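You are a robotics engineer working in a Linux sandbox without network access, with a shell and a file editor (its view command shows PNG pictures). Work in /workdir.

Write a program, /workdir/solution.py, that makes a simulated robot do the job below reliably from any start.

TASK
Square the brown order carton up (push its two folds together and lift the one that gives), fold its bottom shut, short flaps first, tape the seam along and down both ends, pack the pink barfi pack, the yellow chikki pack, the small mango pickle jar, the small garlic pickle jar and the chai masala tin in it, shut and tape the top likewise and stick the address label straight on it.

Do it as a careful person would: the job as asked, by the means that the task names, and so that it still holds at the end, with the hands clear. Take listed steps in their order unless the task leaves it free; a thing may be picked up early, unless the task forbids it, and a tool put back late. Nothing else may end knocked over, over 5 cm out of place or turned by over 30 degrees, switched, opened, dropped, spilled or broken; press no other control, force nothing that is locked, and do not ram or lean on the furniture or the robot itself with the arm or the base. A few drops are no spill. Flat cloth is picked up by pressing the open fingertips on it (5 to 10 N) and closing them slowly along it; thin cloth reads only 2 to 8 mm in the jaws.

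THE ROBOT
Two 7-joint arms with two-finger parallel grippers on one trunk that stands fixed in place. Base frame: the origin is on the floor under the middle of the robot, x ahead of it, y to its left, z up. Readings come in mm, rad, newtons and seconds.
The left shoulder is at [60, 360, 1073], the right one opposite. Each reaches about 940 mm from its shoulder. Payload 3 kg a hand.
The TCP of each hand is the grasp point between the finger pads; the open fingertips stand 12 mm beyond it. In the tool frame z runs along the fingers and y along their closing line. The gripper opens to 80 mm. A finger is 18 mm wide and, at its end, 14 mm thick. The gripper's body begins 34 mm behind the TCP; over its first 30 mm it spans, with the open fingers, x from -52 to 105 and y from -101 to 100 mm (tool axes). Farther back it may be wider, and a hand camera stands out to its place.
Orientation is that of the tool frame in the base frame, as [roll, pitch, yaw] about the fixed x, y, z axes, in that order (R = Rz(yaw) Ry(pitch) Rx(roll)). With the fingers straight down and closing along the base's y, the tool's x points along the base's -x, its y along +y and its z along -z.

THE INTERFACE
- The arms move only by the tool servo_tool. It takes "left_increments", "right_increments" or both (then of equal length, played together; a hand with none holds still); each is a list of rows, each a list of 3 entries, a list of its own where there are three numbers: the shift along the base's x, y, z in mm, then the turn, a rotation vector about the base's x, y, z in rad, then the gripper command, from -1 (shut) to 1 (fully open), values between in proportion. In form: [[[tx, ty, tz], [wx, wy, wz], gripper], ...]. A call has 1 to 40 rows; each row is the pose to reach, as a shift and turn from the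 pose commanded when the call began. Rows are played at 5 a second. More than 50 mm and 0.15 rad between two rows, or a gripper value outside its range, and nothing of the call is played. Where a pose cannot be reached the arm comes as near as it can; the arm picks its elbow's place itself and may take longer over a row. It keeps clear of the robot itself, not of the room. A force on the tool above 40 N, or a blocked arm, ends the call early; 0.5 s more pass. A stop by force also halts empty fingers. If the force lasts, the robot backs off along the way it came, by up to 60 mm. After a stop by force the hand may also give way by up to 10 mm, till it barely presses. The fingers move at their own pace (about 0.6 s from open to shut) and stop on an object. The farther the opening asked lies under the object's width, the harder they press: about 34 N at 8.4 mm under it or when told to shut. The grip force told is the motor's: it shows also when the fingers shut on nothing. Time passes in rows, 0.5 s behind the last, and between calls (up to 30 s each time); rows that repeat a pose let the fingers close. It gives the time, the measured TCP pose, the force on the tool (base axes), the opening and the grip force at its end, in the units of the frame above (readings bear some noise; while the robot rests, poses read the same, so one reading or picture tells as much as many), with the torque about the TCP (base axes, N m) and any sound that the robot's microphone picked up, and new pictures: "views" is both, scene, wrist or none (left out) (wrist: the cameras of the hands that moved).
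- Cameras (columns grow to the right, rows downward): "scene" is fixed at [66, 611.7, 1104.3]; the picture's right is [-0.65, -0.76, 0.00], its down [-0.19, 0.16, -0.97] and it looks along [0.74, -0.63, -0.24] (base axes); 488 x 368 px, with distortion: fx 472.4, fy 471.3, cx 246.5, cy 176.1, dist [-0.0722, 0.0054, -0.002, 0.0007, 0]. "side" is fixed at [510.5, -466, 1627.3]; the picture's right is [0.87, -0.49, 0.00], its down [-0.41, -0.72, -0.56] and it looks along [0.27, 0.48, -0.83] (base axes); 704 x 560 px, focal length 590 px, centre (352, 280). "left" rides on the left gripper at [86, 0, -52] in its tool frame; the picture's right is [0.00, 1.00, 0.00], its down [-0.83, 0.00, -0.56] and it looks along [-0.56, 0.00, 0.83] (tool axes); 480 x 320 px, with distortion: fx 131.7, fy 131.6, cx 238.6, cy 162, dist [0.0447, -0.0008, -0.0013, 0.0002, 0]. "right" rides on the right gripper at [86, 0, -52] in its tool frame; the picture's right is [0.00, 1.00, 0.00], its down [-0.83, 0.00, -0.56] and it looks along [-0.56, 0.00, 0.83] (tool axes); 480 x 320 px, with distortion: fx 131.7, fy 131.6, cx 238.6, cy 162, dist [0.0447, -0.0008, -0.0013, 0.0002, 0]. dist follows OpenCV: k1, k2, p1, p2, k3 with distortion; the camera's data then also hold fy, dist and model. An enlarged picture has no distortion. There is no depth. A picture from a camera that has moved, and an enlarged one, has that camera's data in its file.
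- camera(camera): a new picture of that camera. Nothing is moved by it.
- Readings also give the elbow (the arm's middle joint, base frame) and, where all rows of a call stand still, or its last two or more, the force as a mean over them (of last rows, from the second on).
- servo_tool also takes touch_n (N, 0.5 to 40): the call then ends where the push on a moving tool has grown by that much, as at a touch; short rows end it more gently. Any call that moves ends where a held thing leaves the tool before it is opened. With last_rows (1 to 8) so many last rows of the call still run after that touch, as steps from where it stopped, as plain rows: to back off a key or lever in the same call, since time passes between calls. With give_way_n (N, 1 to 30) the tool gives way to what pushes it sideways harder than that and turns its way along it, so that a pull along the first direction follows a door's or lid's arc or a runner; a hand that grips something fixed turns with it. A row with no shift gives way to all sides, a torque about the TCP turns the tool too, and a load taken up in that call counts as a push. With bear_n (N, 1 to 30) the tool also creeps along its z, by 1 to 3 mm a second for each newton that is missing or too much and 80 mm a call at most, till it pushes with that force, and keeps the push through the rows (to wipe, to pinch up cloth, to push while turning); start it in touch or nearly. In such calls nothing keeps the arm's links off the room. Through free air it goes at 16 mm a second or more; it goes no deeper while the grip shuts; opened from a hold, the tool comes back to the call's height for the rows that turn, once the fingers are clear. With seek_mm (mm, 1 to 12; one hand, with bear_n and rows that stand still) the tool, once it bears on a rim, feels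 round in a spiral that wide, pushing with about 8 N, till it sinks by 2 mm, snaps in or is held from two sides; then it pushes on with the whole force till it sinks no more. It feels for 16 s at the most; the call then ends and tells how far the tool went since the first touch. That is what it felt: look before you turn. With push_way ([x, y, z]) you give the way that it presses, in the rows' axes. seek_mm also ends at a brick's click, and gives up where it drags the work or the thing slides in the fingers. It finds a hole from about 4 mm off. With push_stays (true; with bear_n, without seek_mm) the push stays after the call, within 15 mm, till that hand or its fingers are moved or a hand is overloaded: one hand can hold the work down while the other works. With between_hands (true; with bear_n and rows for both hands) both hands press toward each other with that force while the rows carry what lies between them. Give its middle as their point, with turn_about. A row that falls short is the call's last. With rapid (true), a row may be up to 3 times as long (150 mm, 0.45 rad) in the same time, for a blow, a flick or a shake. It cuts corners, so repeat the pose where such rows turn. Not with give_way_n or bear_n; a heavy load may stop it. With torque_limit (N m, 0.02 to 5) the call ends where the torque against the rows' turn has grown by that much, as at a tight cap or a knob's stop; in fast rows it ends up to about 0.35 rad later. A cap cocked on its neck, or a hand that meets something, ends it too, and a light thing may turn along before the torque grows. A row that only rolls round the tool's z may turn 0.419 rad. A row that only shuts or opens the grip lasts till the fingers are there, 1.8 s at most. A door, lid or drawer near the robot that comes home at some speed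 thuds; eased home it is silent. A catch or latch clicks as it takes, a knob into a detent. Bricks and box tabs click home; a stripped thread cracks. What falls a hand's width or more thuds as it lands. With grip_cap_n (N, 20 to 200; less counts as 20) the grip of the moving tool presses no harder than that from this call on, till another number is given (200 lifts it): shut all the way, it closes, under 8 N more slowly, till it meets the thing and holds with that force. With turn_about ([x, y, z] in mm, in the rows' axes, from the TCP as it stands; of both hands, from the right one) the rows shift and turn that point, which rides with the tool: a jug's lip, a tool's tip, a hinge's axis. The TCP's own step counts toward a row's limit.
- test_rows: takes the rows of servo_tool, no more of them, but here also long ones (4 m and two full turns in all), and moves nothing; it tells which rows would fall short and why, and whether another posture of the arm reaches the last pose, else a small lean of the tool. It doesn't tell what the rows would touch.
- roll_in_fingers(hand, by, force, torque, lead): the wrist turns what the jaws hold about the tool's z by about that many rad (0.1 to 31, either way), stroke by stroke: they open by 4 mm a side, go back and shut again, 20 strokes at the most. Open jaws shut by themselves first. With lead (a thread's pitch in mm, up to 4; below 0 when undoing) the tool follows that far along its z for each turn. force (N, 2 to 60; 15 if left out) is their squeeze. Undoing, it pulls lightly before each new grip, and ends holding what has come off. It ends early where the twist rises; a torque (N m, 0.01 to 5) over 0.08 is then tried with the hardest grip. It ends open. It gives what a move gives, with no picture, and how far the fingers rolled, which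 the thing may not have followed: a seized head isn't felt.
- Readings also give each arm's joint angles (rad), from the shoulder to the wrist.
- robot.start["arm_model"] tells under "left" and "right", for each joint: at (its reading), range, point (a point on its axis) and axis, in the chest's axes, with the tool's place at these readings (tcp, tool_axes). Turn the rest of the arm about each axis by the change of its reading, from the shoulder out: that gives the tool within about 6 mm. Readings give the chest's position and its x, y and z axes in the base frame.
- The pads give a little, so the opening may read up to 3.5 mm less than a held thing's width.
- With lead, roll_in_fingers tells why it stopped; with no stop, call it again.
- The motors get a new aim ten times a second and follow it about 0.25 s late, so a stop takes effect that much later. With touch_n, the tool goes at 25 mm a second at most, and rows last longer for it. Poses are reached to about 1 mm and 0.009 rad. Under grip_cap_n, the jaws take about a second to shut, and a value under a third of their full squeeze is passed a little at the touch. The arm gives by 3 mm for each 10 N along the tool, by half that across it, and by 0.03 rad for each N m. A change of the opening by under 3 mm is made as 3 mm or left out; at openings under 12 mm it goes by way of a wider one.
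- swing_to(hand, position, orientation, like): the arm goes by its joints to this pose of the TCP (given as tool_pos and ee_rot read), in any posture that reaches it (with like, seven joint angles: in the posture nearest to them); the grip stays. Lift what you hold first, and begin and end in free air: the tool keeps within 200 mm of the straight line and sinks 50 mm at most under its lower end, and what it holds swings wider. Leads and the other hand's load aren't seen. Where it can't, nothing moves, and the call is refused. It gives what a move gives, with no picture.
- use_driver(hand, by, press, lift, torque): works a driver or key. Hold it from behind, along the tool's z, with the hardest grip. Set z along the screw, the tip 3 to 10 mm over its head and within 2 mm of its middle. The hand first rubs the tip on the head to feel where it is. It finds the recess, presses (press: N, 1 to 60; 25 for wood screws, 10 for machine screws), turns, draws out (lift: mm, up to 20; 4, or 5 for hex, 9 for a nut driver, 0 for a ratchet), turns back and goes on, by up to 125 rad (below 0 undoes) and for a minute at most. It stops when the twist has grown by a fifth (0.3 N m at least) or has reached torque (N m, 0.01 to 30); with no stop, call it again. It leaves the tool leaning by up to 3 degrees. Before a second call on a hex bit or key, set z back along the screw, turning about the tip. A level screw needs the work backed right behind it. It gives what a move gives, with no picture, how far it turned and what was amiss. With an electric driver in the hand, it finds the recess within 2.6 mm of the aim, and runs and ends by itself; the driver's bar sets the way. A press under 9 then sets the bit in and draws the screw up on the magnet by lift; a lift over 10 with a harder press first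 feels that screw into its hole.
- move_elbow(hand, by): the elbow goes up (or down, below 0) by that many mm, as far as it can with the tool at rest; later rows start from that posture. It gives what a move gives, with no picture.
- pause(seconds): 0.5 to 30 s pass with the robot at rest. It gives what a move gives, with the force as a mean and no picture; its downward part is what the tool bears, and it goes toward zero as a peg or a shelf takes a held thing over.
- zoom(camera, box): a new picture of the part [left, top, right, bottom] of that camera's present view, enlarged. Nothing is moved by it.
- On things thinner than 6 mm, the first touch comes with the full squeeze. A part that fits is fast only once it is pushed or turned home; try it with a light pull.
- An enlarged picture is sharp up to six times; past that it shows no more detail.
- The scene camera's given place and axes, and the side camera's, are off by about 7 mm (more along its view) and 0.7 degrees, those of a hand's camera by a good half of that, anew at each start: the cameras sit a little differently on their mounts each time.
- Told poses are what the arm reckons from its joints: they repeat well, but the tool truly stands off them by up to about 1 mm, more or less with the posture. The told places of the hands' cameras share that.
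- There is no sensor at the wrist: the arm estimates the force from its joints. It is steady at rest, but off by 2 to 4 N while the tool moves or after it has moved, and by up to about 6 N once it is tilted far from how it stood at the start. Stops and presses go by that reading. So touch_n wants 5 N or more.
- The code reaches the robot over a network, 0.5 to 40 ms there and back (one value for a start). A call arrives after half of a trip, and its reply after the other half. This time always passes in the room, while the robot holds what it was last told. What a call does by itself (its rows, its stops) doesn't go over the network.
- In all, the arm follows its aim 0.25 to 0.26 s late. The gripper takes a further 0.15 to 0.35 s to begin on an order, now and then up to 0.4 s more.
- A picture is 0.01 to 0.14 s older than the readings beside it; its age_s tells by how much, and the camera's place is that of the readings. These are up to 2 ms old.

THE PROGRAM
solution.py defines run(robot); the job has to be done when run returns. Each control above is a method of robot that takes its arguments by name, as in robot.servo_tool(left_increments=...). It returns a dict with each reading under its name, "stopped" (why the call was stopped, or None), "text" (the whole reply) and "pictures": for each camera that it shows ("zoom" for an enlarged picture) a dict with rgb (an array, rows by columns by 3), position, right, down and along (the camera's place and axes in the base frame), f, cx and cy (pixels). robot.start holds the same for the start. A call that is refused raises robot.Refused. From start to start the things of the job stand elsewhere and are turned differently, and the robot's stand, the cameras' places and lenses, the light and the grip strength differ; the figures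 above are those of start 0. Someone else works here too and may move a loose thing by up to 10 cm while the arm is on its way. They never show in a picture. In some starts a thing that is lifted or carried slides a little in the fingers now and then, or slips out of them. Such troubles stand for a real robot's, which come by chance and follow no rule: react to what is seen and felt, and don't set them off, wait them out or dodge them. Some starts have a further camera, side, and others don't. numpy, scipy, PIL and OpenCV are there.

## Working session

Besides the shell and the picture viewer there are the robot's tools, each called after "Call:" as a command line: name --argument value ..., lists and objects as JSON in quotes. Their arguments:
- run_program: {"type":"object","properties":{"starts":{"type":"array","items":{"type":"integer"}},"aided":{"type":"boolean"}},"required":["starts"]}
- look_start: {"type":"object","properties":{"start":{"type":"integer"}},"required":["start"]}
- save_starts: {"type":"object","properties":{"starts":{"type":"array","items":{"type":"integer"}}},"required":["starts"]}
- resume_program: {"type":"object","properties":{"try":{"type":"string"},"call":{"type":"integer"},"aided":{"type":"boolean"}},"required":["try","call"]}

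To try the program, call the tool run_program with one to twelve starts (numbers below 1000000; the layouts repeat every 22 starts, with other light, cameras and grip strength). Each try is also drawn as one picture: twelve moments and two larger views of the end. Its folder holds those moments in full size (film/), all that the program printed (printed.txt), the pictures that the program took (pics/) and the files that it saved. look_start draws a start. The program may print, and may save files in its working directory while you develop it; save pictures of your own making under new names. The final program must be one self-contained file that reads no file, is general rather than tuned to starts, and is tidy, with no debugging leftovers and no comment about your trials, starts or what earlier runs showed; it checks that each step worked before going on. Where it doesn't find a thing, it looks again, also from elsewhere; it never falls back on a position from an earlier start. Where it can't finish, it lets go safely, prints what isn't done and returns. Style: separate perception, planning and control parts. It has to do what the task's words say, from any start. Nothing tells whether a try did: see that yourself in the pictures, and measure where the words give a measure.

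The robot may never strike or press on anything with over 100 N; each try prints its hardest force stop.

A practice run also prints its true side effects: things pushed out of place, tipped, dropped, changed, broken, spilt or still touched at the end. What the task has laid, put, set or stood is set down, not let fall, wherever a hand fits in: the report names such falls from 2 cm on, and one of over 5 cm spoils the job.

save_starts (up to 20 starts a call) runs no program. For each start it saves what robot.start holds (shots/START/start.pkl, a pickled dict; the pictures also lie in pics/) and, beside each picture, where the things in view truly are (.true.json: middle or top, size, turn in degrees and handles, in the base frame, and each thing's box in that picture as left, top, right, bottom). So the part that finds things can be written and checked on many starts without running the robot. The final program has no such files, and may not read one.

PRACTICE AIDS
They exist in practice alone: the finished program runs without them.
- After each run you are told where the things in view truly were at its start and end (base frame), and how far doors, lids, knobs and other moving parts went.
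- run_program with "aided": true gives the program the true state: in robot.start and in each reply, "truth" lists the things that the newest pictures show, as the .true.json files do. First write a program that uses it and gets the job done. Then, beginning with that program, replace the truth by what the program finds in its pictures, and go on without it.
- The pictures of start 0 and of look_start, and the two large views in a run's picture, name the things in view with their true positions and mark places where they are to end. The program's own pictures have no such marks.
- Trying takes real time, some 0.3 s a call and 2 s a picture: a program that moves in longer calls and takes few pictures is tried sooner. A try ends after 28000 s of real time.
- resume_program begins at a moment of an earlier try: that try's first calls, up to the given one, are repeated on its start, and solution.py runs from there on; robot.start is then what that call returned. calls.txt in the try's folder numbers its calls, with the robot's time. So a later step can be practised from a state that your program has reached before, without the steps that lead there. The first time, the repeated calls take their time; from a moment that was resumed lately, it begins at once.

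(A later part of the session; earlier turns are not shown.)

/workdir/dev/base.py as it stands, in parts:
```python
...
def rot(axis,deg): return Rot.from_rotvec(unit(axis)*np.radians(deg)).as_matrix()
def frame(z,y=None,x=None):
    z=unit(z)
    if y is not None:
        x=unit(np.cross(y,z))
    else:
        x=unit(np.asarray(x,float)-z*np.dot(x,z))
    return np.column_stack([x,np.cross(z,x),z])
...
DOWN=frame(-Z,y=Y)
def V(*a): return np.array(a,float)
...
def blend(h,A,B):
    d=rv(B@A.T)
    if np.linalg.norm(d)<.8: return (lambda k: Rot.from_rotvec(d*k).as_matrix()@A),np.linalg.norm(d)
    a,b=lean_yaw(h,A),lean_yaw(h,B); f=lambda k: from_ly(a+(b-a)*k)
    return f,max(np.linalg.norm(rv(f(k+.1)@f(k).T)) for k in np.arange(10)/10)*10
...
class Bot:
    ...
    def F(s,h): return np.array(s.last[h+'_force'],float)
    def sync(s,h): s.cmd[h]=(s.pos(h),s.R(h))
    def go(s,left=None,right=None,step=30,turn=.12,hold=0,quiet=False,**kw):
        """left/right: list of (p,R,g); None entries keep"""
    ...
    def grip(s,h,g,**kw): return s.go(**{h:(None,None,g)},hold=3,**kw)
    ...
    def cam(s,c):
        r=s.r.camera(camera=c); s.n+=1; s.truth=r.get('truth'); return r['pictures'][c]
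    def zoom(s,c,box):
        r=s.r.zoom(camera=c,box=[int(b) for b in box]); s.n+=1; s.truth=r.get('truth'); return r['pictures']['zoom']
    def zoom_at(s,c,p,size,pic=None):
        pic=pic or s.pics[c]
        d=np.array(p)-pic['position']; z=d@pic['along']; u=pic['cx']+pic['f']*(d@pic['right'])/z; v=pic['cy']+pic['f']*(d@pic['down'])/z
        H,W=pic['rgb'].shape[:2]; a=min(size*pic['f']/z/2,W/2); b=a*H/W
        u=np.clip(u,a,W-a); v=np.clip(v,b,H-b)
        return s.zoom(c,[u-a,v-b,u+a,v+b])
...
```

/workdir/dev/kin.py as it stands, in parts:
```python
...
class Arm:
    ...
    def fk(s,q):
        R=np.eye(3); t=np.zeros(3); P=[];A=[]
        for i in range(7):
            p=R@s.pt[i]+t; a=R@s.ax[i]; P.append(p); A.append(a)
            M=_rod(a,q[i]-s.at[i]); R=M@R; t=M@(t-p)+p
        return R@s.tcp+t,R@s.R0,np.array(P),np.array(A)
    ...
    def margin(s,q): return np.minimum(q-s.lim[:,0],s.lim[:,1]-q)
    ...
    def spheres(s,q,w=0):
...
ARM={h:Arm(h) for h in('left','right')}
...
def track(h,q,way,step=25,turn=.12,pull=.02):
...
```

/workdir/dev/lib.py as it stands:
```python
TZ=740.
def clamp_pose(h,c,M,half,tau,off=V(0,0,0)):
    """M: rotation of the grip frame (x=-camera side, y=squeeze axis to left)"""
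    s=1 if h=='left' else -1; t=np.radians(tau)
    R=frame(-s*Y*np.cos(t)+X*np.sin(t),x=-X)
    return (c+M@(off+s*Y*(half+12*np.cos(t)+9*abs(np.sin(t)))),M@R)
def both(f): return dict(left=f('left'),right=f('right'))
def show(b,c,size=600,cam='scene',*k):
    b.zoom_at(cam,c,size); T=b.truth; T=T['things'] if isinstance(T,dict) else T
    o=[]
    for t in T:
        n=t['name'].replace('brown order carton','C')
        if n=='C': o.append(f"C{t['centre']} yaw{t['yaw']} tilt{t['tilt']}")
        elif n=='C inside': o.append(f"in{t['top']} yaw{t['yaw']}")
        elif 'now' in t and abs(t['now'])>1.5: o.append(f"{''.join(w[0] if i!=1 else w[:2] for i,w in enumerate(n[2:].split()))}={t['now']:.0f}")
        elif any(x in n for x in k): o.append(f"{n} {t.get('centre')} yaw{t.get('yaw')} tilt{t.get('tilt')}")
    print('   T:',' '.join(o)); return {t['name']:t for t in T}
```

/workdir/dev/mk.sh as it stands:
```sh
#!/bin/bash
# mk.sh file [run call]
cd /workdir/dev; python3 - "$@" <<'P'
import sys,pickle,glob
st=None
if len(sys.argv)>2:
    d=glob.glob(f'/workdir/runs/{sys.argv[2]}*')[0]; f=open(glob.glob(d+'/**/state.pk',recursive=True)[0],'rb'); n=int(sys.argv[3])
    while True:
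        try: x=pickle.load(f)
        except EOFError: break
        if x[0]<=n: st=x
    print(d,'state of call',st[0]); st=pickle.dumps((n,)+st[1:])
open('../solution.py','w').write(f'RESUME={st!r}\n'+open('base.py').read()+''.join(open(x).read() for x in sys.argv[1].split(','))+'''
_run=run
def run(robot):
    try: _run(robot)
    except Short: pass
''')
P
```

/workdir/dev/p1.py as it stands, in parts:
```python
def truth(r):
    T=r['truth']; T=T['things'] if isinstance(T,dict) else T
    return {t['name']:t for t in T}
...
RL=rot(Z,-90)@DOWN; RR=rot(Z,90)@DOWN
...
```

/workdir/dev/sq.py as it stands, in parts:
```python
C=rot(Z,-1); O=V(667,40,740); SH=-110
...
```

Call:
resume_program --try "044_start0" --call 135 --aided true

```text
start 0: the program ran to its end; ended at 346 s after 6 calls; force stops 0; side effects: order carton back bottom is still touched; order carton front bottom is still touched; order tape gun is still touched; picture: runs/047_start0/film.png
truly, at the start (base frame, mm): brown order carton middle [666.0, 41.0, 742.0], turned -91.0 degrees; pink barfi pack middle [820.0, 323.0, 758.0], turned 4.0 degrees; brown order carton inside top [622.0, 42.0, 828.0], turned -91.0 degrees; yellow chikki pack middle [874.0, 240.0, 755.0], turned 12.0 degrees; small mango pickle jar middle [638.0, 236.0, 761.0], turned -77.0 degrees; small garlic pickle jar middle [715.0, 328.0, 761.0], turned -95.0 degrees; chai masala tin middle [759.0, 214.0, 761.0], turned -94.0 degrees; address label middle [885.0, -272.0, 815.0], turned -120.0 degrees; brown order carton back bottom flap middle [569.0, -127.0, 752.0], turned to 0.0 degrees (shut 90.0, open 0.0); brown order carton right bottom flap middle [572.0, -162.0, 745.0], turned to -0.0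 degrees (shut 90.0, open 0.0); brown order carton back wall middle [663.0, -129.0, 752.0], turned to 178.0 degrees (shut 90.0, open 0.0); brown order carton front bottom flap middle [573.0, 43.0, 742.0], turned to 0.0 degrees (shut 90.0, open 0.0); brown order carton right wall middle [662.0, -164.0, 745.0], turned to 2.0 degrees (shut 90.0, open 0.0); brown order carton left bottom flap middle [577.0, 78.0, 749.0], turned to 0.0 degrees (shut 90.0, open 0.0); brown order carton left wall middle [667.0, 76.0, 749.0], turned to 2.0 degrees (shut 90.0, open 0.0); brown order carton back top flap middle [757.0, -131.0, 752.0], turned to 0.0 degrees (shut 90.0, open 0.0)
truly, at the end (base frame, mm): brown order carton middle [636.0, -151.0, 876.0], turned -22.0 degrees; pink barfi pack middle [820.0, 323.0, 758.0], turned 4.0 degrees; brown order carton inside top [669.0, -70.0, 921.0], turned -22.0 degrees; yellow chikki pack middle [874.0, 240.0, 755.0], turned 12.0 degrees; small mango pickle jar middle [638.0, 236.0, 761.0], turned -77.0 degrees; small garlic pickle jar middle [715.0, 328.0, 761.0], turned -95.0 degrees; chai masala tin middle [759.0, 214.0, 761.0], turned -93.0 degrees; brown order carton left bottom flap middle [596.0, -40.0, 923.0], turned to 90.0 degrees (shut 90.0, open 0.0); brown order carton back bottom flap middle [685.0, -30.0, 927.0], turned to 90.3 degrees (shut 90.0, open 0.0); brown order carton front bottom flap middle [652.0, -111.0, 927.0], turned to 90.3 degrees (shut 90.0, open 0.0); red tape gun middle [744.0, -100.0, 1077.0], turned 157.0 degrees; brown order carton left wall middle [556.0, -24.0, 876.0], turned to 90.0 degrees (shut 90.0, open 0.0); brown order carton back wall middle [701.0, 10.0, 876.0], turned to 90.0 degrees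 (shut 90.0, open 0.0); brown order carton right bottom flap middle [741.0, -100.0, 923.0], turned to 90.0 degrees (shut 90.0, open 0.0); brown order carton left top flap middle [557.0, -24.0, 786.0], turned to 0.9 degrees (shut 90.0, open 0.0); brown order carton back top flap middle [701.0, 10.0, 783.0], turned to 0.9 degrees (shut 90.0, open 0.0)
truly, parts that move: brown order carton back bottom flap turns from 90 (shut) to 0 (open) degrees: 0 at the start, 0 to 90.3 on the way, 90.3 at the end; brown order carton right bottom flap turns from 90 (shut) to 0 (open) degrees: -0 at the start, -0 to 90 on the way, 90 at the end; brown order carton back wall turns from 90 (shut) to 0 (open) degrees: 178 at the start, 89.9 to 178 on the way, 90 at the end; brown order carton front bottom flap turns from 90 (shut) to 0 (open) degrees: 0 at the start, 0 to 90.3 on the way, 90.3 at the end; brown order carton right wall turns from 90 (shut) to 0 (open) degrees: 2 at the start, 2 to 2 on the way, 2 at the end; brown order carton left bottom flap turns from 90 (shut) to 0 (open) degrees: 0 at the start, 0 to 90 on the way, 90 at the end; brown order carton left wall turns from 90 (shut) to 0 (open) degrees: 2 at the start, 2 to 90.1 on the way, 90 at the end; brown order carton back top flap turns from 90 (shut) to 0 (open) degrees: 0 at the start, 0 to 0.9 on the way, 0.9 at the end
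#136 t=330 l [617.4 -47.6 941.1] e[ 0.3 -0.8  2.1] a0.3 F[-3.8  3.8 19.6] w78.7  
#138 t=338 r [ 836.4 -136.3 1061.7] e[-0.1 -1.1  0.3] a1.3 F[ 5.1 -1.9 -7.1] w21.9  
[-3.7  3.1 19.4]
#139 t=342 r [ 827.5 -132.  1126. ] e[-0.2 -0.3  1.1] a0.9 F[ 4.4 -2.6 -2.8] w21.9  heard: rip
     [669.0, -70.0, 921.0] [('lef', 90.0), ('bac', 90.3), ('fro', 90.3), ('rig', 90.0)] [0.14, -0.38, 0.2] [-3.2  3.  19.1]
#141 t=346 r [ 732.6  -93.2 1127.6] e[ 8.2 -3.3  2.7] a0.4 F[0.5 0.8 1.8] w21.9  right hand out of reach, approached as far as the arm can: row 14 (row 14: the arm would meet the other arm; short by 4.0 mm and 0.0 rad) heard: rip, rip, rip
```

```bash
cd /workdir; python3 dev/mont.py - 4 480 1:
```

```text
/workdir/runs/047_start0 1
```

View /tmp/a.png

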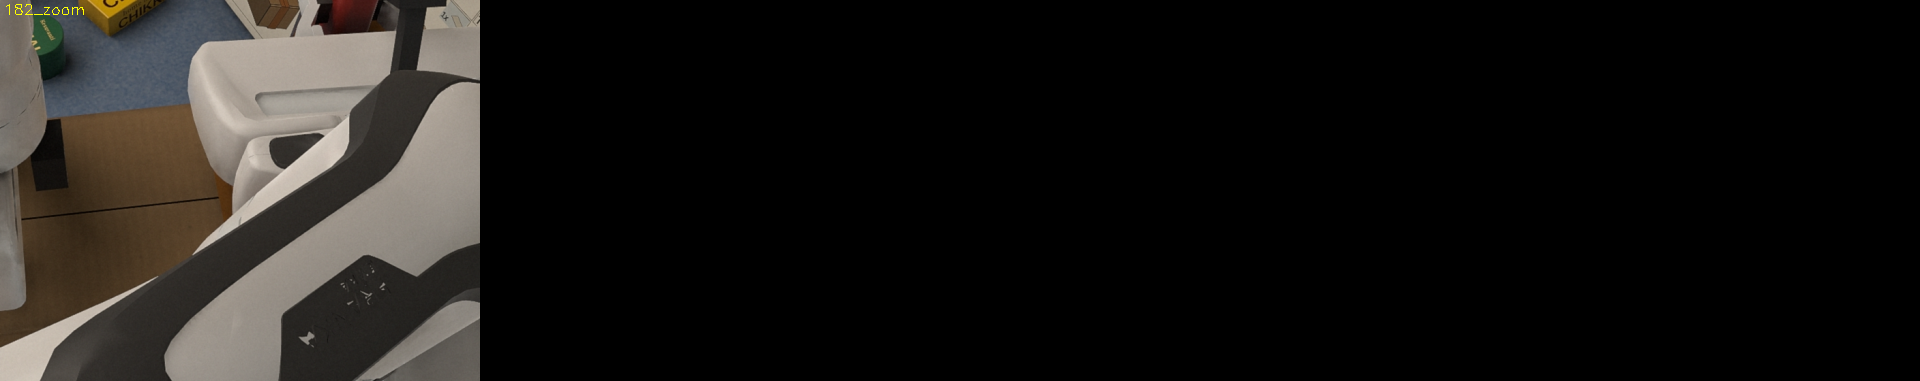

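```bash
cd /workdir/dev; cat > e17.py <<'E'
c=V(668.5,-69.5,930); C=rot(Z,-22)
P=lambda p,R,g=None:(c+C@V(*p),C@R,g)
def gun(x,z,ang):
    a=np.radians(ang); R=frame(Y,x=V(np.cos(a),0,np.sin(a))); return P(V(x,0,z)-R@V(-190,-33,-2),R)
def look(b,x,z,*cams,size=350):
    for k in cams or ('side',): b.zoom_at(k,c+C@V(x,0,z),size)
    T=truth({'truth':b.truth}); print('    ',T.get('brown order carton inside',{}).get('top'),[(n[19:22],t['now']) for n,t in T.items() if 'bottom' in n],b.last['right_wrist_torque'],b.F('left'))
E
cat > e18.py <<'E'
def run(robot):
    b=Bot(robot); b.sync('right'); b.go(right=gun(25,8.5,85),step=4,hold=2)
    l=b.cmd['left'][0]
    b.go(left=[(l+V(0,0,20),),P((-90,60,60),DOWN),P((-70,200,100),DOWN)],step=15,quiet=True); look(b,0,0,'scene')
    b.go(right=[gun(-70,8.5,120)],step=8,hold=2); look(b,0,0,'side','scene')
    R=rot(Z,-180)@DOWN
    b.go(left=[P((0,220,120),RL),P((80,160,100),R),P((80,0,50),R),P((80,0,14),R)],step=25,quiet=True)
    b.go(left=(None,None,1),hold=6,bear_n=20,push_stays=True)
    arc=[gun(-121.5-10.5*np.sin(np.radians(a)),-2+10.5*np.cos(np.radians(a)),135+a/90*25) for a in [0,30,60,90]]
    b.go(right=arc,step=8,hold=2); look(b,-120,0,'scene')
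    b.go(right=gun(-132,-50,160),step=8,hold=2); look(b,-120,-20,'scene',size=250)
    for a in(140,130,120,110,100):
        e=np.radians(270-a); d=max(12,-(11*np.sin(e)+25*np.cos(e)))
        b.go(right=gun(-120-d,-50,a),step=8,hold=2); look(b,-120,-20,'scene',size=250)
E
./mk.sh lib.py,p1.py,e17.py,e18.py 047 141
```

```text
/workdir/runs/047_start0 state of call 141
```

Call:
resume_program --try "047_start0" --call 141 --aided true

```text
start 0: the program ran to its end; ended at 363 s after 7 calls; force stops 0; side effects: order tape gun is still touched; picture: runs/048_start0/film.png
truly, at the start (base frame, mm): brown order carton middle [666.0, 41.0, 742.0], turned -91.0 degrees; pink barfi pack middle [820.0, 323.0, 758.0], turned 4.0 degrees; brown order carton inside top [622.0, 42.0, 828.0], turned -91.0 degrees; yellow chikki pack middle [874.0, 240.0, 755.0], turned 12.0 degrees; small mango pickle jar middle [638.0, 236.0, 761.0], turned -77.0 degrees; small garlic pickle jar middle [715.0, 328.0, 761.0], turned -95.0 degrees; chai masala tin middle [759.0, 214.0, 761.0], turned -94.0 degrees; address label middle [885.0, -272.0, 815.0], turned -120.0 degrees; brown order carton back bottom flap middle [569.0, -127.0, 752.0], turned to 0.0 degrees (shut 90.0, open 0.0); brown order carton right bottom flap middle [572.0, -162.0, 745.0], turned to -0.0 degrees (shut 90.0, open 0.0); brown order carton back wall middle [663.0, -129.0, 752.0], turned to 178.0 degrees (shut 90.0, open 0.0); brown order carton front bottom flap middle [573.0, 43.0, 742.0], turned to 0.0 degrees (shut 90.0, open 0.0); brown order carton right wall middle [662.0, -164.0, 745.0], turned to 2.0 degrees (shut 90.0, open 0.0); brown order carton left bottom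 flap middle [577.0, 78.0, 749.0], turned to 0.0 degrees (shut 90.0, open 0.0); brown order carton left wall middle [667.0, 76.0, 749.0], turned to 2.0 degrees (shut 90.0, open 0.0); brown order carton back top flap middle [757.0, -131.0, 752.0], turned to 0.0 degrees (shut 90.0, open 0.0)
truly, at the end (base frame, mm): brown order carton middle [636.0, -151.0, 876.0], turned -22.0 degrees; pink barfi pack middle [820.0, 323.0, 758.0], turned 4.0 degrees; brown order carton inside top [669.0, -70.0, 921.0], turned -22.0 degrees; yellow chikki pack middle [874.0, 240.0, 755.0], turned 12.0 degrees; small mango pickle jar middle [638.0, 236.0, 761.0], turned -77.0 degrees; small garlic pickle jar middle [715.0, 328.0, 761.0], turned -95.0 degrees; chai masala tin middle [759.0, 214.0, 761.0], turned -93.0 degrees; red tape gun middle [580.0, -35.0, 1087.0], turned -22.0 degrees; brown order carton back bottom flap middle [685.0, -30.0, 927.0], turned to 90.3 degrees (shut 90.0, open 0.0); brown order carton back wall middle [701.0, 10.0, 876.0], turned to 90.0 degrees (shut 90.0, open 0.0); brown order carton right bottom flap middle [741.0, -100.0, 923.0], turned to 90.0 degrees (shut 90.0, open 0.0); brown order carton left bottom flap middle [596.0, -40.0, 923.0], turned to 90.0 degrees (shut 90.0, open 0.0); brown order carton right wall middle [781.0, -116.0, 876.0], turned to 90.0 degrees (shut 90.0, open 0.0); brown order carton front bottom flap middle [652.0, -111.0, 927.0], turned to 90.3 degrees (shut 90.0, open 0.0); brown order carton left wall middle [556.0, -24.0, 876.0], turned to 90.0 degrees (shut 90.0, open 0.0); brown order carton back top flap middle [701.0, 10.0, 783.0], turned to 0.9 degrees (shut 90.0, open 0.0)
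truly, parts that move: brown order carton back bottom flap turns from 90 (shut) to 0 (open) degrees: 0 at the start, 0 to 90.3 on the way, 90.3 at the end; brown order carton right bottom flap turns from 90 (shut) to 0 (open) degrees: -0 at the start, -0 to 90 on the way, 90 at the end; brown order carton back wall turns from 90 (shut) to 0 (open) degrees: 178 at the start, 89.9 to 178 on the way, 90 at the end; brown order carton front bottom flap turns from 90 (shut) to 0 (open) degrees: 0 at the start, 0 to 90.3 on the way, 90.3 at the end; brown order carton right wall turns from 90 (shut) to 0 (open) degrees: 2 at the start, 2 to 90 on the way, 90 at the end; brown order carton left bottom flap turns from 90 (shut) to 0 (open) degrees: 0 at the start, 0 to 90 on the way, 90 at the end; brown order carton left wall turns from 90 (shut) to 0 (open) degrees: 2 at the start, 2 to 90.1 on the way, 90 at the end; brown order carton back top flap turns from 90 (shut) to 0 (open) degrees: 0 at the start, 0 to 0.9 on the way, 0.9 at the end
#142 t=347 r [ 737.4  -94.8 1126.5] e[-0.9  0.7  1.6] a0.9 F[-1.5  0.9  5.7] w22.1  
     [669.0, -70.0, 921.0] [('bac', 90.3), ('rig', 90.0), ('fro', 90.3), ('lef', 90.0)] [0.46, 0.79, -0.02] [-1.1 -0.6 -0.4]
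#145 t=357 r [ 543.3  -17.7 1117.7] e[ 0.5 -1.2 -1.8] a0.8 F[-0.1 -2.6  0.2] w22.3  heard: rip, rip, rip
     [669.0, -70.0, 921.0] [('bac', 90.3), ('lef', 90.0), ('fro', 90.3), ('rig', 90.0)] [0.35, -0.11, 0.17] [ 0.  -1.4  0.1]
#148 t=363 l [ 793.8   61.9 1020.1] e[ 51.1 161.4  76.1] a11.6 F[ 1.2  2.  -2. ] w80.0  left hand out of reach, approached as far as the arm can: row 27 (row 27: the arm is stretched; short by 7.0 mm and 0.087 rad)
```

```bash
cd /workdir; python3 dev/mont.py - 3 500 -3:
```

```text
/workdir/runs/048_start0 3
```

View /tmp/a.png

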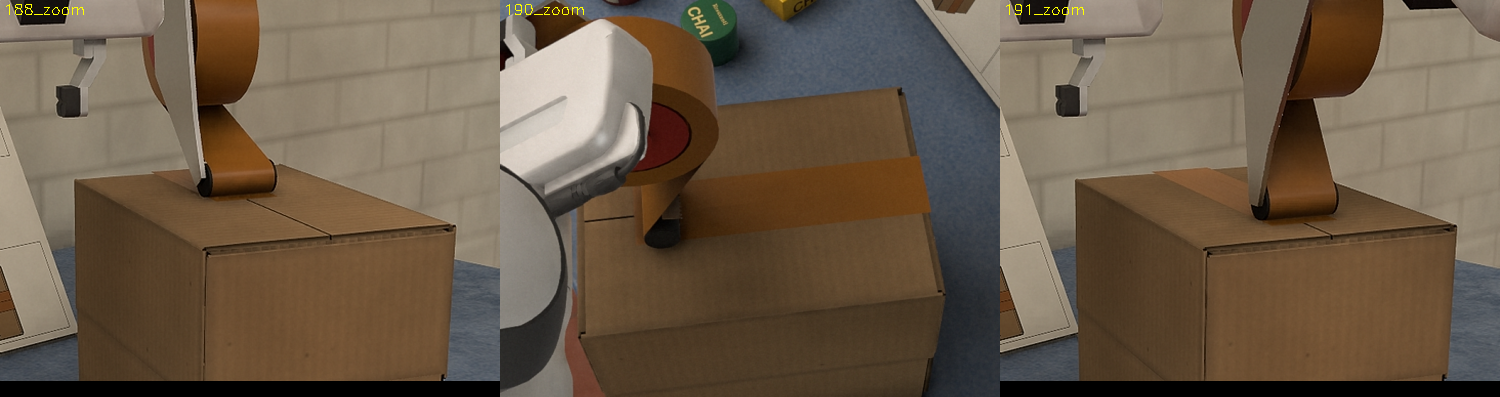

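```bash
cd /workdir/dev; cat > e18.py <<'E'
def run(robot):
    b=Bot(robot)
    b.go(right=[gun(-115,8.5,130)],step=8,hold=2)
    b.go(left=[P((40,150,100),RL),P((55,45,50),RL),P((55,45,14),RL)],step=25,quiet=True)
    b.go(left=(None,None,1),hold=6,bear_n=20,push_stays=True)
    arc=[gun(-121.5-10.5*np.sin(np.radians(a)),-2+10.5*np.cos(np.radians(a)),135+a/90*20) for a in [0,30,60,90]]
    b.go(right=arc,step=8,hold=2); look(b,-120,0,'scene')
    b.go(right=gun(-132,-50,155),step=8,hold=2); look(b,-120,-20,'scene',size=250)
    for a in(140,130,120,110,100):
        e=np.radians(270-a); d=max(12,-(11*np.sin(e)+25*np.cos(e)))
        b.go(right=gun(-120-d,-50,a),step=8,hold=2); look(b,-120,-20,'scene',size=250)
E
./mk.sh lib.py,p1.py,e17.py,e18.py 048 147
```

```text
/workdir/runs/048_start0 state of call 145
```

Call:
resume_program --try "048_start0" --call 147 --aided true

```text
start 0: the program ran to its end; ended at 380 s after 14 calls; force stops 0; side effects: order carton back bottom is still touched; order tape gun is still touched; picture: runs/049_start0/film.png
truly, at the start (base frame, mm): brown order carton middle [666.0, 41.0, 742.0], turned -91.0 degrees; pink barfi pack middle [820.0, 323.0, 758.0], turned 4.0 degrees; brown order carton inside top [622.0, 42.0, 828.0], turned -91.0 degrees; yellow chikki pack middle [874.0, 240.0, 755.0], turned 12.0 degrees; small mango pickle jar middle [638.0, 236.0, 761.0], turned -77.0 degrees; small garlic pickle jar middle [715.0, 328.0, 761.0], turned -95.0 degrees; chai masala tin middle [759.0, 214.0, 761.0], turned -94.0 degrees; address label middle [885.0, -272.0, 815.0], turned -120.0 degrees; brown order carton back bottom flap middle [569.0, -127.0, 752.0], turned to 0.0 degrees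 (shut 90.0, open 0.0); brown order carton right bottom flap middle [572.0, -162.0, 745.0], turned to -0.0 degrees (shut 90.0, open 0.0); brown order carton back wall middle [663.0, -129.0, 752.0], turned to 178.0 degrees (shut 90.0, open 0.0); brown order carton front bottom flap middle [573.0, 43.0, 742.0], turned to 0.0 degrees (shut 90.0, open 0.0); brown order carton right wall middle [662.0, -164.0, 745.0], turned to 2.0 degrees (shut 90.0, open 0.0); brown order carton left bottom flap middle [577.0, 78.0, 749.0], turned to 0.0 degrees (shut 90.0, open 0.0); brown order carton left wall middle [667.0, 76.0, 749.0], turned to 2.0 degrees (shut 90.0, open 0.0); brown order carton back top flap middle [757.0, -131.0, 752.0], turned to 0.0 degrees (shut 90.0, open 0.0)
truly, at the end (base frame, mm): brown order carton middle [636.0, -151.0, 876.0], turned -22.0 degrees; pink barfi pack middle [820.0, 323.0, 758.0], turned 4.0 degrees; brown order carton inside top [669.0, -71.0, 921.0], turned -22.0 degrees; yellow chikki pack middle [874.0, 240.0, 755.0], turned 12.0 degrees; small mango pickle jar middle [638.0, 236.0, 761.0], turned -77.0 degrees; small garlic pickle jar middle [715.0, 328.0, 761.0], turned -95.0 degrees; chai masala tin middle [759.0, 214.0, 761.0], turned -93.0 degrees; brown order carton back bottom flap middle [685.0, -30.0, 927.0], turned to 90.3 degrees (shut 90.0, open 0.0); brown order carton right bottom flap middle [742.0, -100.0, 923.0], turned to 90.0 degrees (shut 90.0, open 0.0); red tape gun middle [523.0, -11.0, 1028.0], turned -22.0 degrees; brown order carton back wall middle [701.0, 10.0, 876.0], turned to 90.0 degrees (shut 90.0, open 0.0); brown order carton front bottom flap middle [653.0, -111.0, 927.0], turned to 90.1 degrees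 (shut 90.0, open 0.0); brown order carton right wall middle [782.0, -117.0, 876.0], turned to 90.0 degrees (shut 90.0, open 0.0); brown order carton left bottom flap middle [596.0, -41.0, 923.0], turned to 90.0 degrees (shut 90.0, open 0.0); brown order carton back top flap middle [701.0, 9.0, 783.0], turned to 0.7 degrees (shut 90.0, open 0.0); brown order carton left wall middle [556.0, -25.0, 876.0], turned to 90.0 degrees (shut 90.0, open 0.0)
truly, parts that move: brown order carton back bottom flap turns from 90 (shut) to 0 (open) degrees: 0 at the start, 0 to 90.3 on the way, 90.3 at the end; brown order carton right bottom flap turns from 90 (shut) to 0 (open) degrees: -0 at the start, -0 to 90 on the way, 90 at the end; brown order carton back wall turns from 90 (shut) to 0 (open) degrees: 178 at the start, 90 to 178 on the way, 90 at the end; brown order carton front bottom flap turns from 90 (shut) to 0 (open) degrees: 0 at the start, 0 to 90.3 on the way, 90.1 at the end; brown order carton right wall turns from 90 (shut) to 0 (open) degrees: 2 at the start, 2 to 90 on the way, 90 at the end; brown order carton left bottom flap turns from 90 (shut) to 0 (open) degrees: 0 at the start, 0 to 90 on the way, 90 at the end; brown order carton left wall turns from 90 (shut) to 0 (open) degrees: 2 at the start, 2 to 90 on the way, 90 at the end; brown order carton back top flap turns from 90 (shut) to 0 (open) degrees: 0 at the start, 0 to 1.3 on the way, 0.7 at the end
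#148 t=360 r [ 473.3   10.6 1102.9] e[ 0.5 -1.1 -2.4] a0.6 F[ 0.1 -0.1 -2.3] w22.3  heard: rip
#150 t=367 l [735.4 -47.4 941.1] e[-1.   1.  -2.9] a0.3 F[-2.7  0.4 20.1] w79.8  
#151 t=371 r [ 399.3   40.5 1034.3] e[-0.8 -0.6 -3.9] a0.9 F[-1.1 -1.2 -5.2] w21.9  heard: rip
     [669.0, -71.0, 921.0] [('bac', 90.3), ('rig', 90.0), ('fro', 90.2), ('lef', 90.0)] [0.47, 0.6, 0.26] [-2.2 -0.1 20. ]
#153 t=373 r [399.7  40.4 986.8] e[-0.4 -0.7 -3.4] a0.9 F[-1.2 -0.7 -5.8] w21.9  
     [669.0, -71.0, 921.0] [('bac', 90.3), ('rig', 90.0), ('fro', 90.2), ('lef', 90.0)] [0.43, 0.54, 0.24] [-1.6 -0.6 19.8]
#155 t=375 r [ 431.6   27.5 1023.8] e[ 0.  -0.9 -3.6] a0.8 F[-1.7  2.  -5.9] w21.9  
     [669.0, -71.0, 921.0] [('bac', 90.3), ('rig', 90.0), ('fro', 90.2), ('lef', 90.0)] [0.47, 0.76, -0.11] [-1.5 -0.5 20. ]
#157 t=377 r [ 456.6   17.7 1043.8] e[-0.4 -0.4 -3. ] a0.9 F[-2.3 -0.2 -4.6] w21.9  heard: snap
     [669.0, -71.0, 921.0] [('bac', 90.3), ('rig', 90.0), ('fro', 90.2), ('lef', 90.0)] [0.28, 0.77, -0.01] [-1.2 -0.7 19.8]
#159 t=379 r [ 480.6    7.6 1058.4] e[-0.8 -0.6 -2.6] a0.9 F[-4.3 -1.2 -5. ] w21.9  
     [669.0, -71.0, 921.0] [('bac', 90.3), ('rig', 90.0), ('fro', 90.1), ('lef', 90.0)] [0.3, 0.92, -0.1] [-1.2 -0.9 19.9]
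#161 t=380 r [ 490.9    4.7 1063.3] e[-17.3   7.3  -6.5] a4.7 F[-7.3  2.8 -0.9] w22.1  right hand out of reach, approached as far as the arm can: row 3 (row 3: the arm would meet the other arm; short by 10.0 mm and 0.052 rad)
```

```bash
cd /workdir; python3 dev/mont.py - 3 500 -5:
```

```text
/workdir/runs/049_start0 5
```

View /tmp/a.png

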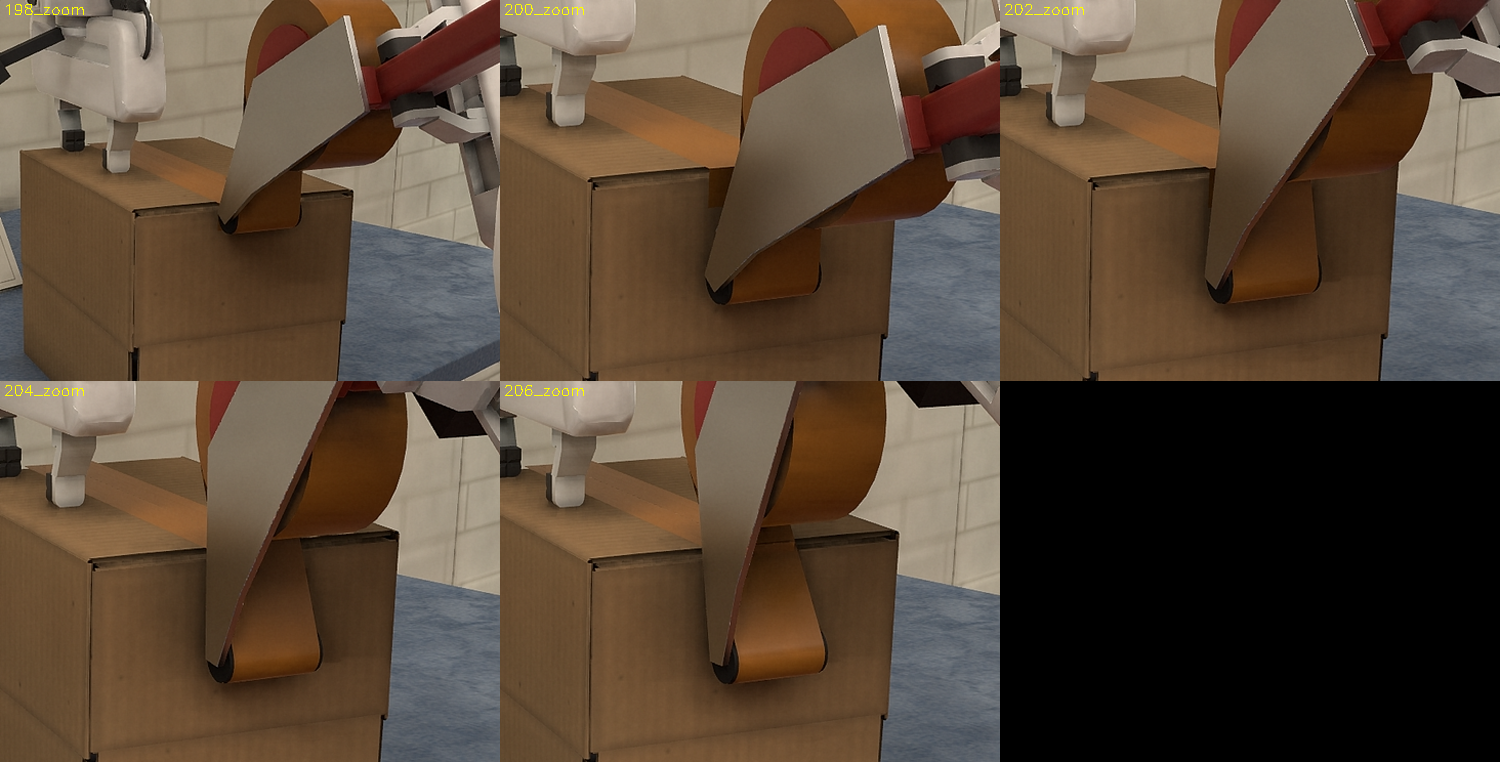

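```bash
cd /workdir/dev; cat > e19.py <<'E'
def run(robot):
    b=Bot(robot)
    b.go(right=[gun(-150,-50,130),gun(-170,60,130)],step=8,hold=2); look(b,-120,-20,'scene',size=250)
    b.go(left=[P((55,45,80),RL),P((0,250,150),RL)],quiet=True)
    b.go(right=[gun(-100,100,130)],step=25,hold=2,quiet=True)
    R=rot(Z,5)@DOWN
    b.go(right=[(V(650,-400,1100),R)],quiet=True); look(b,0,0,'side','scene',size=400)
    b.zoom('right',[160,100,320,320])
    p=V(767,-489,769)+rot(Z,5)@V(45,0,0)
    b.go(right=[(p+V(0,0,200),R),(p+V(0,0,20),R)],quiet=True)
    b.go(right=[(p+V(0,0,-2),R)],step=5,hold=2); b.grip('right',.3); b.go(right=(p+V(0,0,200),),quiet=True)
    Rv=C@frame(V(-.35,0,-1),x=X)
    b.go(right=[(c+C@V(150,0,130),Rv)]); b.cam('right')
E
./mk.sh lib.py,p1.py,e17.py,e19.py 049 158
```

```text
/workdir/runs/049_start0 state of call 157
```

Call:
resume_program --try "049_start0" --call 158 --aided true

```text
start 0: the program ran to its end; ended at 404 s after 13 calls; force stops 0; side effects: none; picture: runs/050_start0/film.png
truly, at the start (base frame, mm): brown order carton middle [666.0, 41.0, 742.0], turned -91.0 degrees; pink barfi pack middle [820.0, 323.0, 758.0], turned 4.0 degrees; brown order carton inside top [622.0, 42.0, 828.0], turned -91.0 degrees; yellow chikki pack middle [874.0, 240.0, 755.0], turned 12.0 degrees; small mango pickle jar middle [638.0, 236.0, 761.0], turned -77.0 degrees; small garlic pickle jar middle [715.0, 328.0, 761.0], turned -95.0 degrees; chai masala tin middle [759.0, 214.0, 761.0], turned -94.0 degrees; address label middle [885.0, -272.0, 815.0], turned -120.0 degrees; brown order carton back bottom flap middle [569.0, -127.0, 752.0], turned to 0.0 degrees (shut 90.0, open 0.0); brown order carton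 right bottom flap middle [572.0, -162.0, 745.0], turned to -0.0 degrees (shut 90.0, open 0.0); brown order carton back wall middle [663.0, -129.0, 752.0], turned to 178.0 degrees (shut 90.0, open 0.0); brown order carton front bottom flap middle [573.0, 43.0, 742.0], turned to 0.0 degrees (shut 90.0, open 0.0); brown order carton right wall middle [662.0, -164.0, 745.0], turned to 2.0 degrees (shut 90.0, open 0.0); brown order carton left bottom flap middle [577.0, 78.0, 749.0], turned to 0.0 degrees (shut 90.0, open 0.0); brown order carton left wall middle [667.0, 76.0, 749.0], turned to 2.0 degrees (shut 90.0, open 0.0); brown order carton back top flap middle [757.0, -131.0, 752.0], turned to 0.0 degrees (shut 90.0, open 0.0)
truly, at the end (base frame, mm): brown order carton middle [636.0, -151.0, 876.0], turned -22.0 degrees; pink barfi pack middle [820.0, 323.0, 758.0], turned 4.0 degrees; brown order carton inside top [669.0, -71.0, 921.0], turned -22.0 degrees; yellow chikki pack middle [874.0, 240.0, 755.0], turned 12.0 degrees; small mango pickle jar middle [638.0, 236.0, 761.0], turned -77.0 degrees; small garlic pickle jar middle [715.0, 328.0, 761.0], turned -95.0 degrees; chai masala tin middle [759.0, 214.0, 761.0], turned -93.0 degrees; address label middle [885.0, -272.0, 815.0], turned -120.0 degrees; brown order carton right bottom flap middle [742.0, -101.0, 923.0], turned to 90.0 degrees (shut 90.0, open 0.0); brown order carton right wall middle [782.0, -117.0, 876.0], turned to 90.0 degrees (shut 90.0, open 0.0); brown order carton front bottom flap middle [653.0, -111.0, 927.0], turned to 90.1 degrees (shut 90.0, open 0.0); brown order carton back bottom flap middle [685.0, -30.0, 927.0], turned to 90.3 degrees (shut 90.0, open 0.0); brown order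 carton back wall middle [702.0, 10.0, 876.0], turned to 90.0 degrees (shut 90.0, open 0.0); label feeder middle [907.0, -285.0, 777.0], turned -120.0 degrees; brown order carton right top flap middle [782.0, -117.0, 787.0], turned to 0.0 degrees (shut 90.0, open 0.0); brown order carton left bottom flap middle [596.0, -41.0, 923.0], turned to 90.0 degrees (shut 90.0, open 0.0)
truly, parts that move: brown order carton back bottom flap turns from 90 (shut) to 0 (open) degrees: 0 at the start, 0 to 90.3 on the way, 90.3 at the end; brown order carton right bottom flap turns from 90 (shut) to 0 (open) degrees: -0 at the start, -0 to 90 on the way, 90 at the end; brown order carton back wall turns from 90 (shut) to 0 (open) degrees: 178 at the start, 90 to 178 on the way, 90 at the end; brown order carton front bottom flap turns from 90 (shut) to 0 (open) degrees: 0 at the start, 0 to 90.3 on the way, 90.1 at the end; brown order carton right wall turns from 90 (shut) to 0 (open) degrees: 2 at the start, 2 to 90 on the way, 90 at the end; brown order carton left bottom flap turns from 90 (shut) to 0 (open) degrees: 0 at the start, 0 to 90 on the way, 90 at the end; brown order carton left wall turns from 90 (shut) to 0 (open) degrees: 2 at the start, 2 to 90 on the way, 90 at the end; brown order carton back top flap turns from 90 (shut) to 0 (open) degrees: 0 at the start, 0 to 0.9 on the way, 0.7 at the end
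#159 t=382 r [ 421.4   31.2 1150.9] e[-0.4 -1.1 -5.9] a0.7 F[ -0.5  -1.4 -19.1] w22.8  the left forearm leant on something, up to 11 N
     [669.0, -71.0, 921.0] [('bac', 90.3), ('rig', 90.0), ('fro', 90.1), ('lef', 90.0)] [0.37, 0.98, 0.01] [-5.9  1.5 19.2]
     [669.0, -71.0, 921.0] [('bac', 90.3), ('lef', 90.0), ('rig', 90.0), ('fro', 90.1)] [0.04, 0.27, -0.1] [-0.3  0.4 -1.2]
#168 t=396 r [ 813.2 -486.4  767. ] e[ 1.4 -1.3  0. ] a1.0 F[-4.1 -0.7  3.2] w21.9  
#169 t=398 r [ 811.6 -486.1  767.2] e[-0.2 -1.   0.2] a1.2 F[-1.2 -0.6 -1.8] w52.0  
#171 t=404 r [ 808.6 -282.1 1016.9] e[   1.  -156.4  -43.1] a66.6 F[ 1.3 -1.6 -1.3] w52.0  right hand out of reach, approached as far as the arm can: row 14 (row 14: the arm is stretched; short by 16.0 mm and 0.122 rad)
```

```bash
cd /workdir; python3 dev/mont.py - 3 500 1:
```

```text
/workdir/runs/050_start0 4
```

View /tmp/a.png

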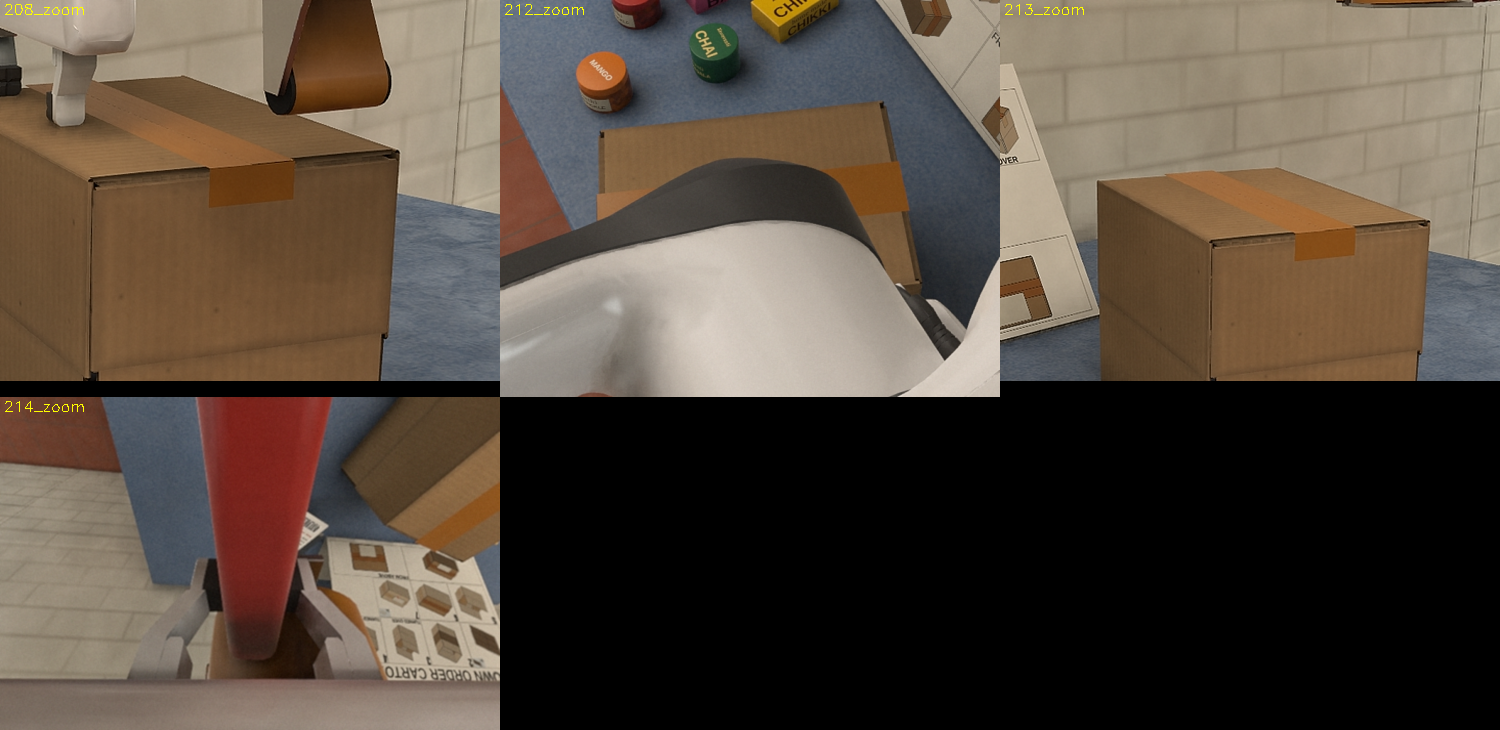

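```bash
cd /workdir/dev; cat > t5.py <<'E'
exec(open('/workdir/dev/t4.py').read().split("if __name__")[0])
exec(open('/workdir/dev/lib.py').read())
def res(h,W):
    a=ARM[h]; q=a.at; worst=0; mm=9; low=1e9
    for i,(p,R) in enumerate(W):
        p0,R0,_,_=a.fk(q); f,_=blend(h,R0,R)
        Q,e=track(h,q,[(p0+(p-p0)*k,f(k)) for k in np.linspace(0,1,5)[1:]],step=50,turn=.25); q=Q[-1]
        if i: worst=max(worst,e); mm=min(mm,a.margin(Q).min()); S,Hp=a.spheres(q,22); low=min(low,(S[:,2]-S[:,3]).min()-740)
    return f'e{worst:.0f} m{mm:.2f} low{low:.0f}'
for cx,cy,psi in[(670,-70,-22),(670,-70,-15),(670,-70,-8),(670,-70,0),(670,-20,-15),(670,-20,-22),(690,-70,-22),(690,-70,-30)]:
    C=rot(Z,psi); c=V(cx,cy,0); o=[]
    for top in(930,847):
        G=lambda x,z,a:(lambda g:(c+C@g[0],C@g[1]))(gun((x,0,top+z),a))
        o.append(res('right',[(V(650,-350,1100),DOWN),G(150,60,90),G(145,-55,85),G(132,-55,85),G(132,10,85),G(20,10,85),G(-115,10,130),G(-132,0,155),G(-132,-75,155),G(-132,-75,130)]))
    for h in ARM:
        o.append(h[0]+' '+res(h,[clamp_pose(h,c+V(0,0,z),C@rot(Y,a),hf,0) for z,a,hf in[(900,0,130),(880,0,88),(900,0,88),(900,45,88),(865,90,88),(865,45,88),(865,0,88),(900,45,88),(832,90,88)]]))
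    print(cx,cy,psi,' | '.join(o))
E
time python3 t5.py
```

```text
670 -70 -22 e0 m0.23 low179 | e0 m0.25 low96 | l e0 m0.40 low46 | r e0 m0.82 low46
670 -70 -15 e0 m0.28 low179 | e0 m0.31 low96 | l e0 m0.56 low46 | r e0 m0.94 low46
670 -70 -8 e0 m0.23 low179 | e0 m0.28 low96 | l e0 m0.67 low46 | r e0 m0.89 low46
670 -70 0 e728 m0.00 low110 | e16 m0.03 low96 | l e0 m0.76 low46 | r e0 m0.81 low46
670 -20 -15 e0 m0.36 low179 | e0 m0.38 low96 | l e0 m0.59 low46 | r e0 m0.94 low46
670 -20 -22 e0 m0.14 low179 | e0 m0.17 low96 | l e0 m0.44 low46 | r e0 m0.81 low46
690 -70 -22 e0 m0.28 low179 | e0 m0.29 low96 | l e0 m0.27 low46 | r e0 m0.88 low46
690 -70 -30 e0 m0.03 low179 | e0 m0.06 low96 | l e87 m0.00 low120 | r e0 m0.70 low46
real	0m2.307s
user	0m2.345s
sys	0m0.060s
```

```bash
cd /workdir/dev; cat > e20.py <<'E'
def quarter(b,c0,c1,C,a0,g,half=88.5):
    """c0,c1: xy of the wall centre before/after; carton turned by a0 about its y; g: grip point in the carton frame (upright=0)"""
    K=np.array([(x,0,z) for x in(-123.5,123.5) for z in(-53.5,136.5)])
    def pose(h,k,hf,up):
        M=rot(Y,a0+90*k); c=c0+(c1-c0)*k; c=V(c[0],c[1],TZ+up-(K@M.T)[:,2].min())
        return clamp_pose(h,c+C@M@g,C@rot(Y,90*k),hf,0)+(0,)
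    b.go(**both(lambda h:[pose(h,0,half+35,70)]),quiet=True)
    b.go(**both(lambda h:[pose(h,0,half+15,0)]),step=15,quiet=True)
    b.go(**both(lambda h:[pose(h,0,half-6.5,0)]),step=3,hold=2)
    b.go(**both(lambda h:[pose(h,k,half-6.5,8) for k in np.linspace(0,1,10)]),step=12,turn=.09,hold=1); show(b,V(*c1[:2],850))
    b.go(**both(lambda h:[pose(h,1,half-6.5,0)]),step=3,hold=1)
    b.go(**both(lambda h:[pose(h,1,half+8,0),pose(h,1,half+30,10),pose(h,1,half+35,70)]),step=10,quiet=True); return show(b,V(*c1[:2],850))
def run(robot):
    b=Bot(robot); C=rot(Z,-22); c=V(669,-70.5,0)
    b.go(left=(V(680,150,1050),rot(X,-50)@C@DOWN),right=(V(640,-300,1050),rot(X,50)@C@DOWN),quiet=True)
    quarter(b,c,V(680,-70,0),C,180,V(0,0,5))
    quarter(b,V(680,-70,0),V(680,-70,0),C,270,V(0,0,38))
E
./mk.sh lib.py,p1.py,e20.py 050 170
```

```text
/workdir/runs/050_start0 state of call 170
```

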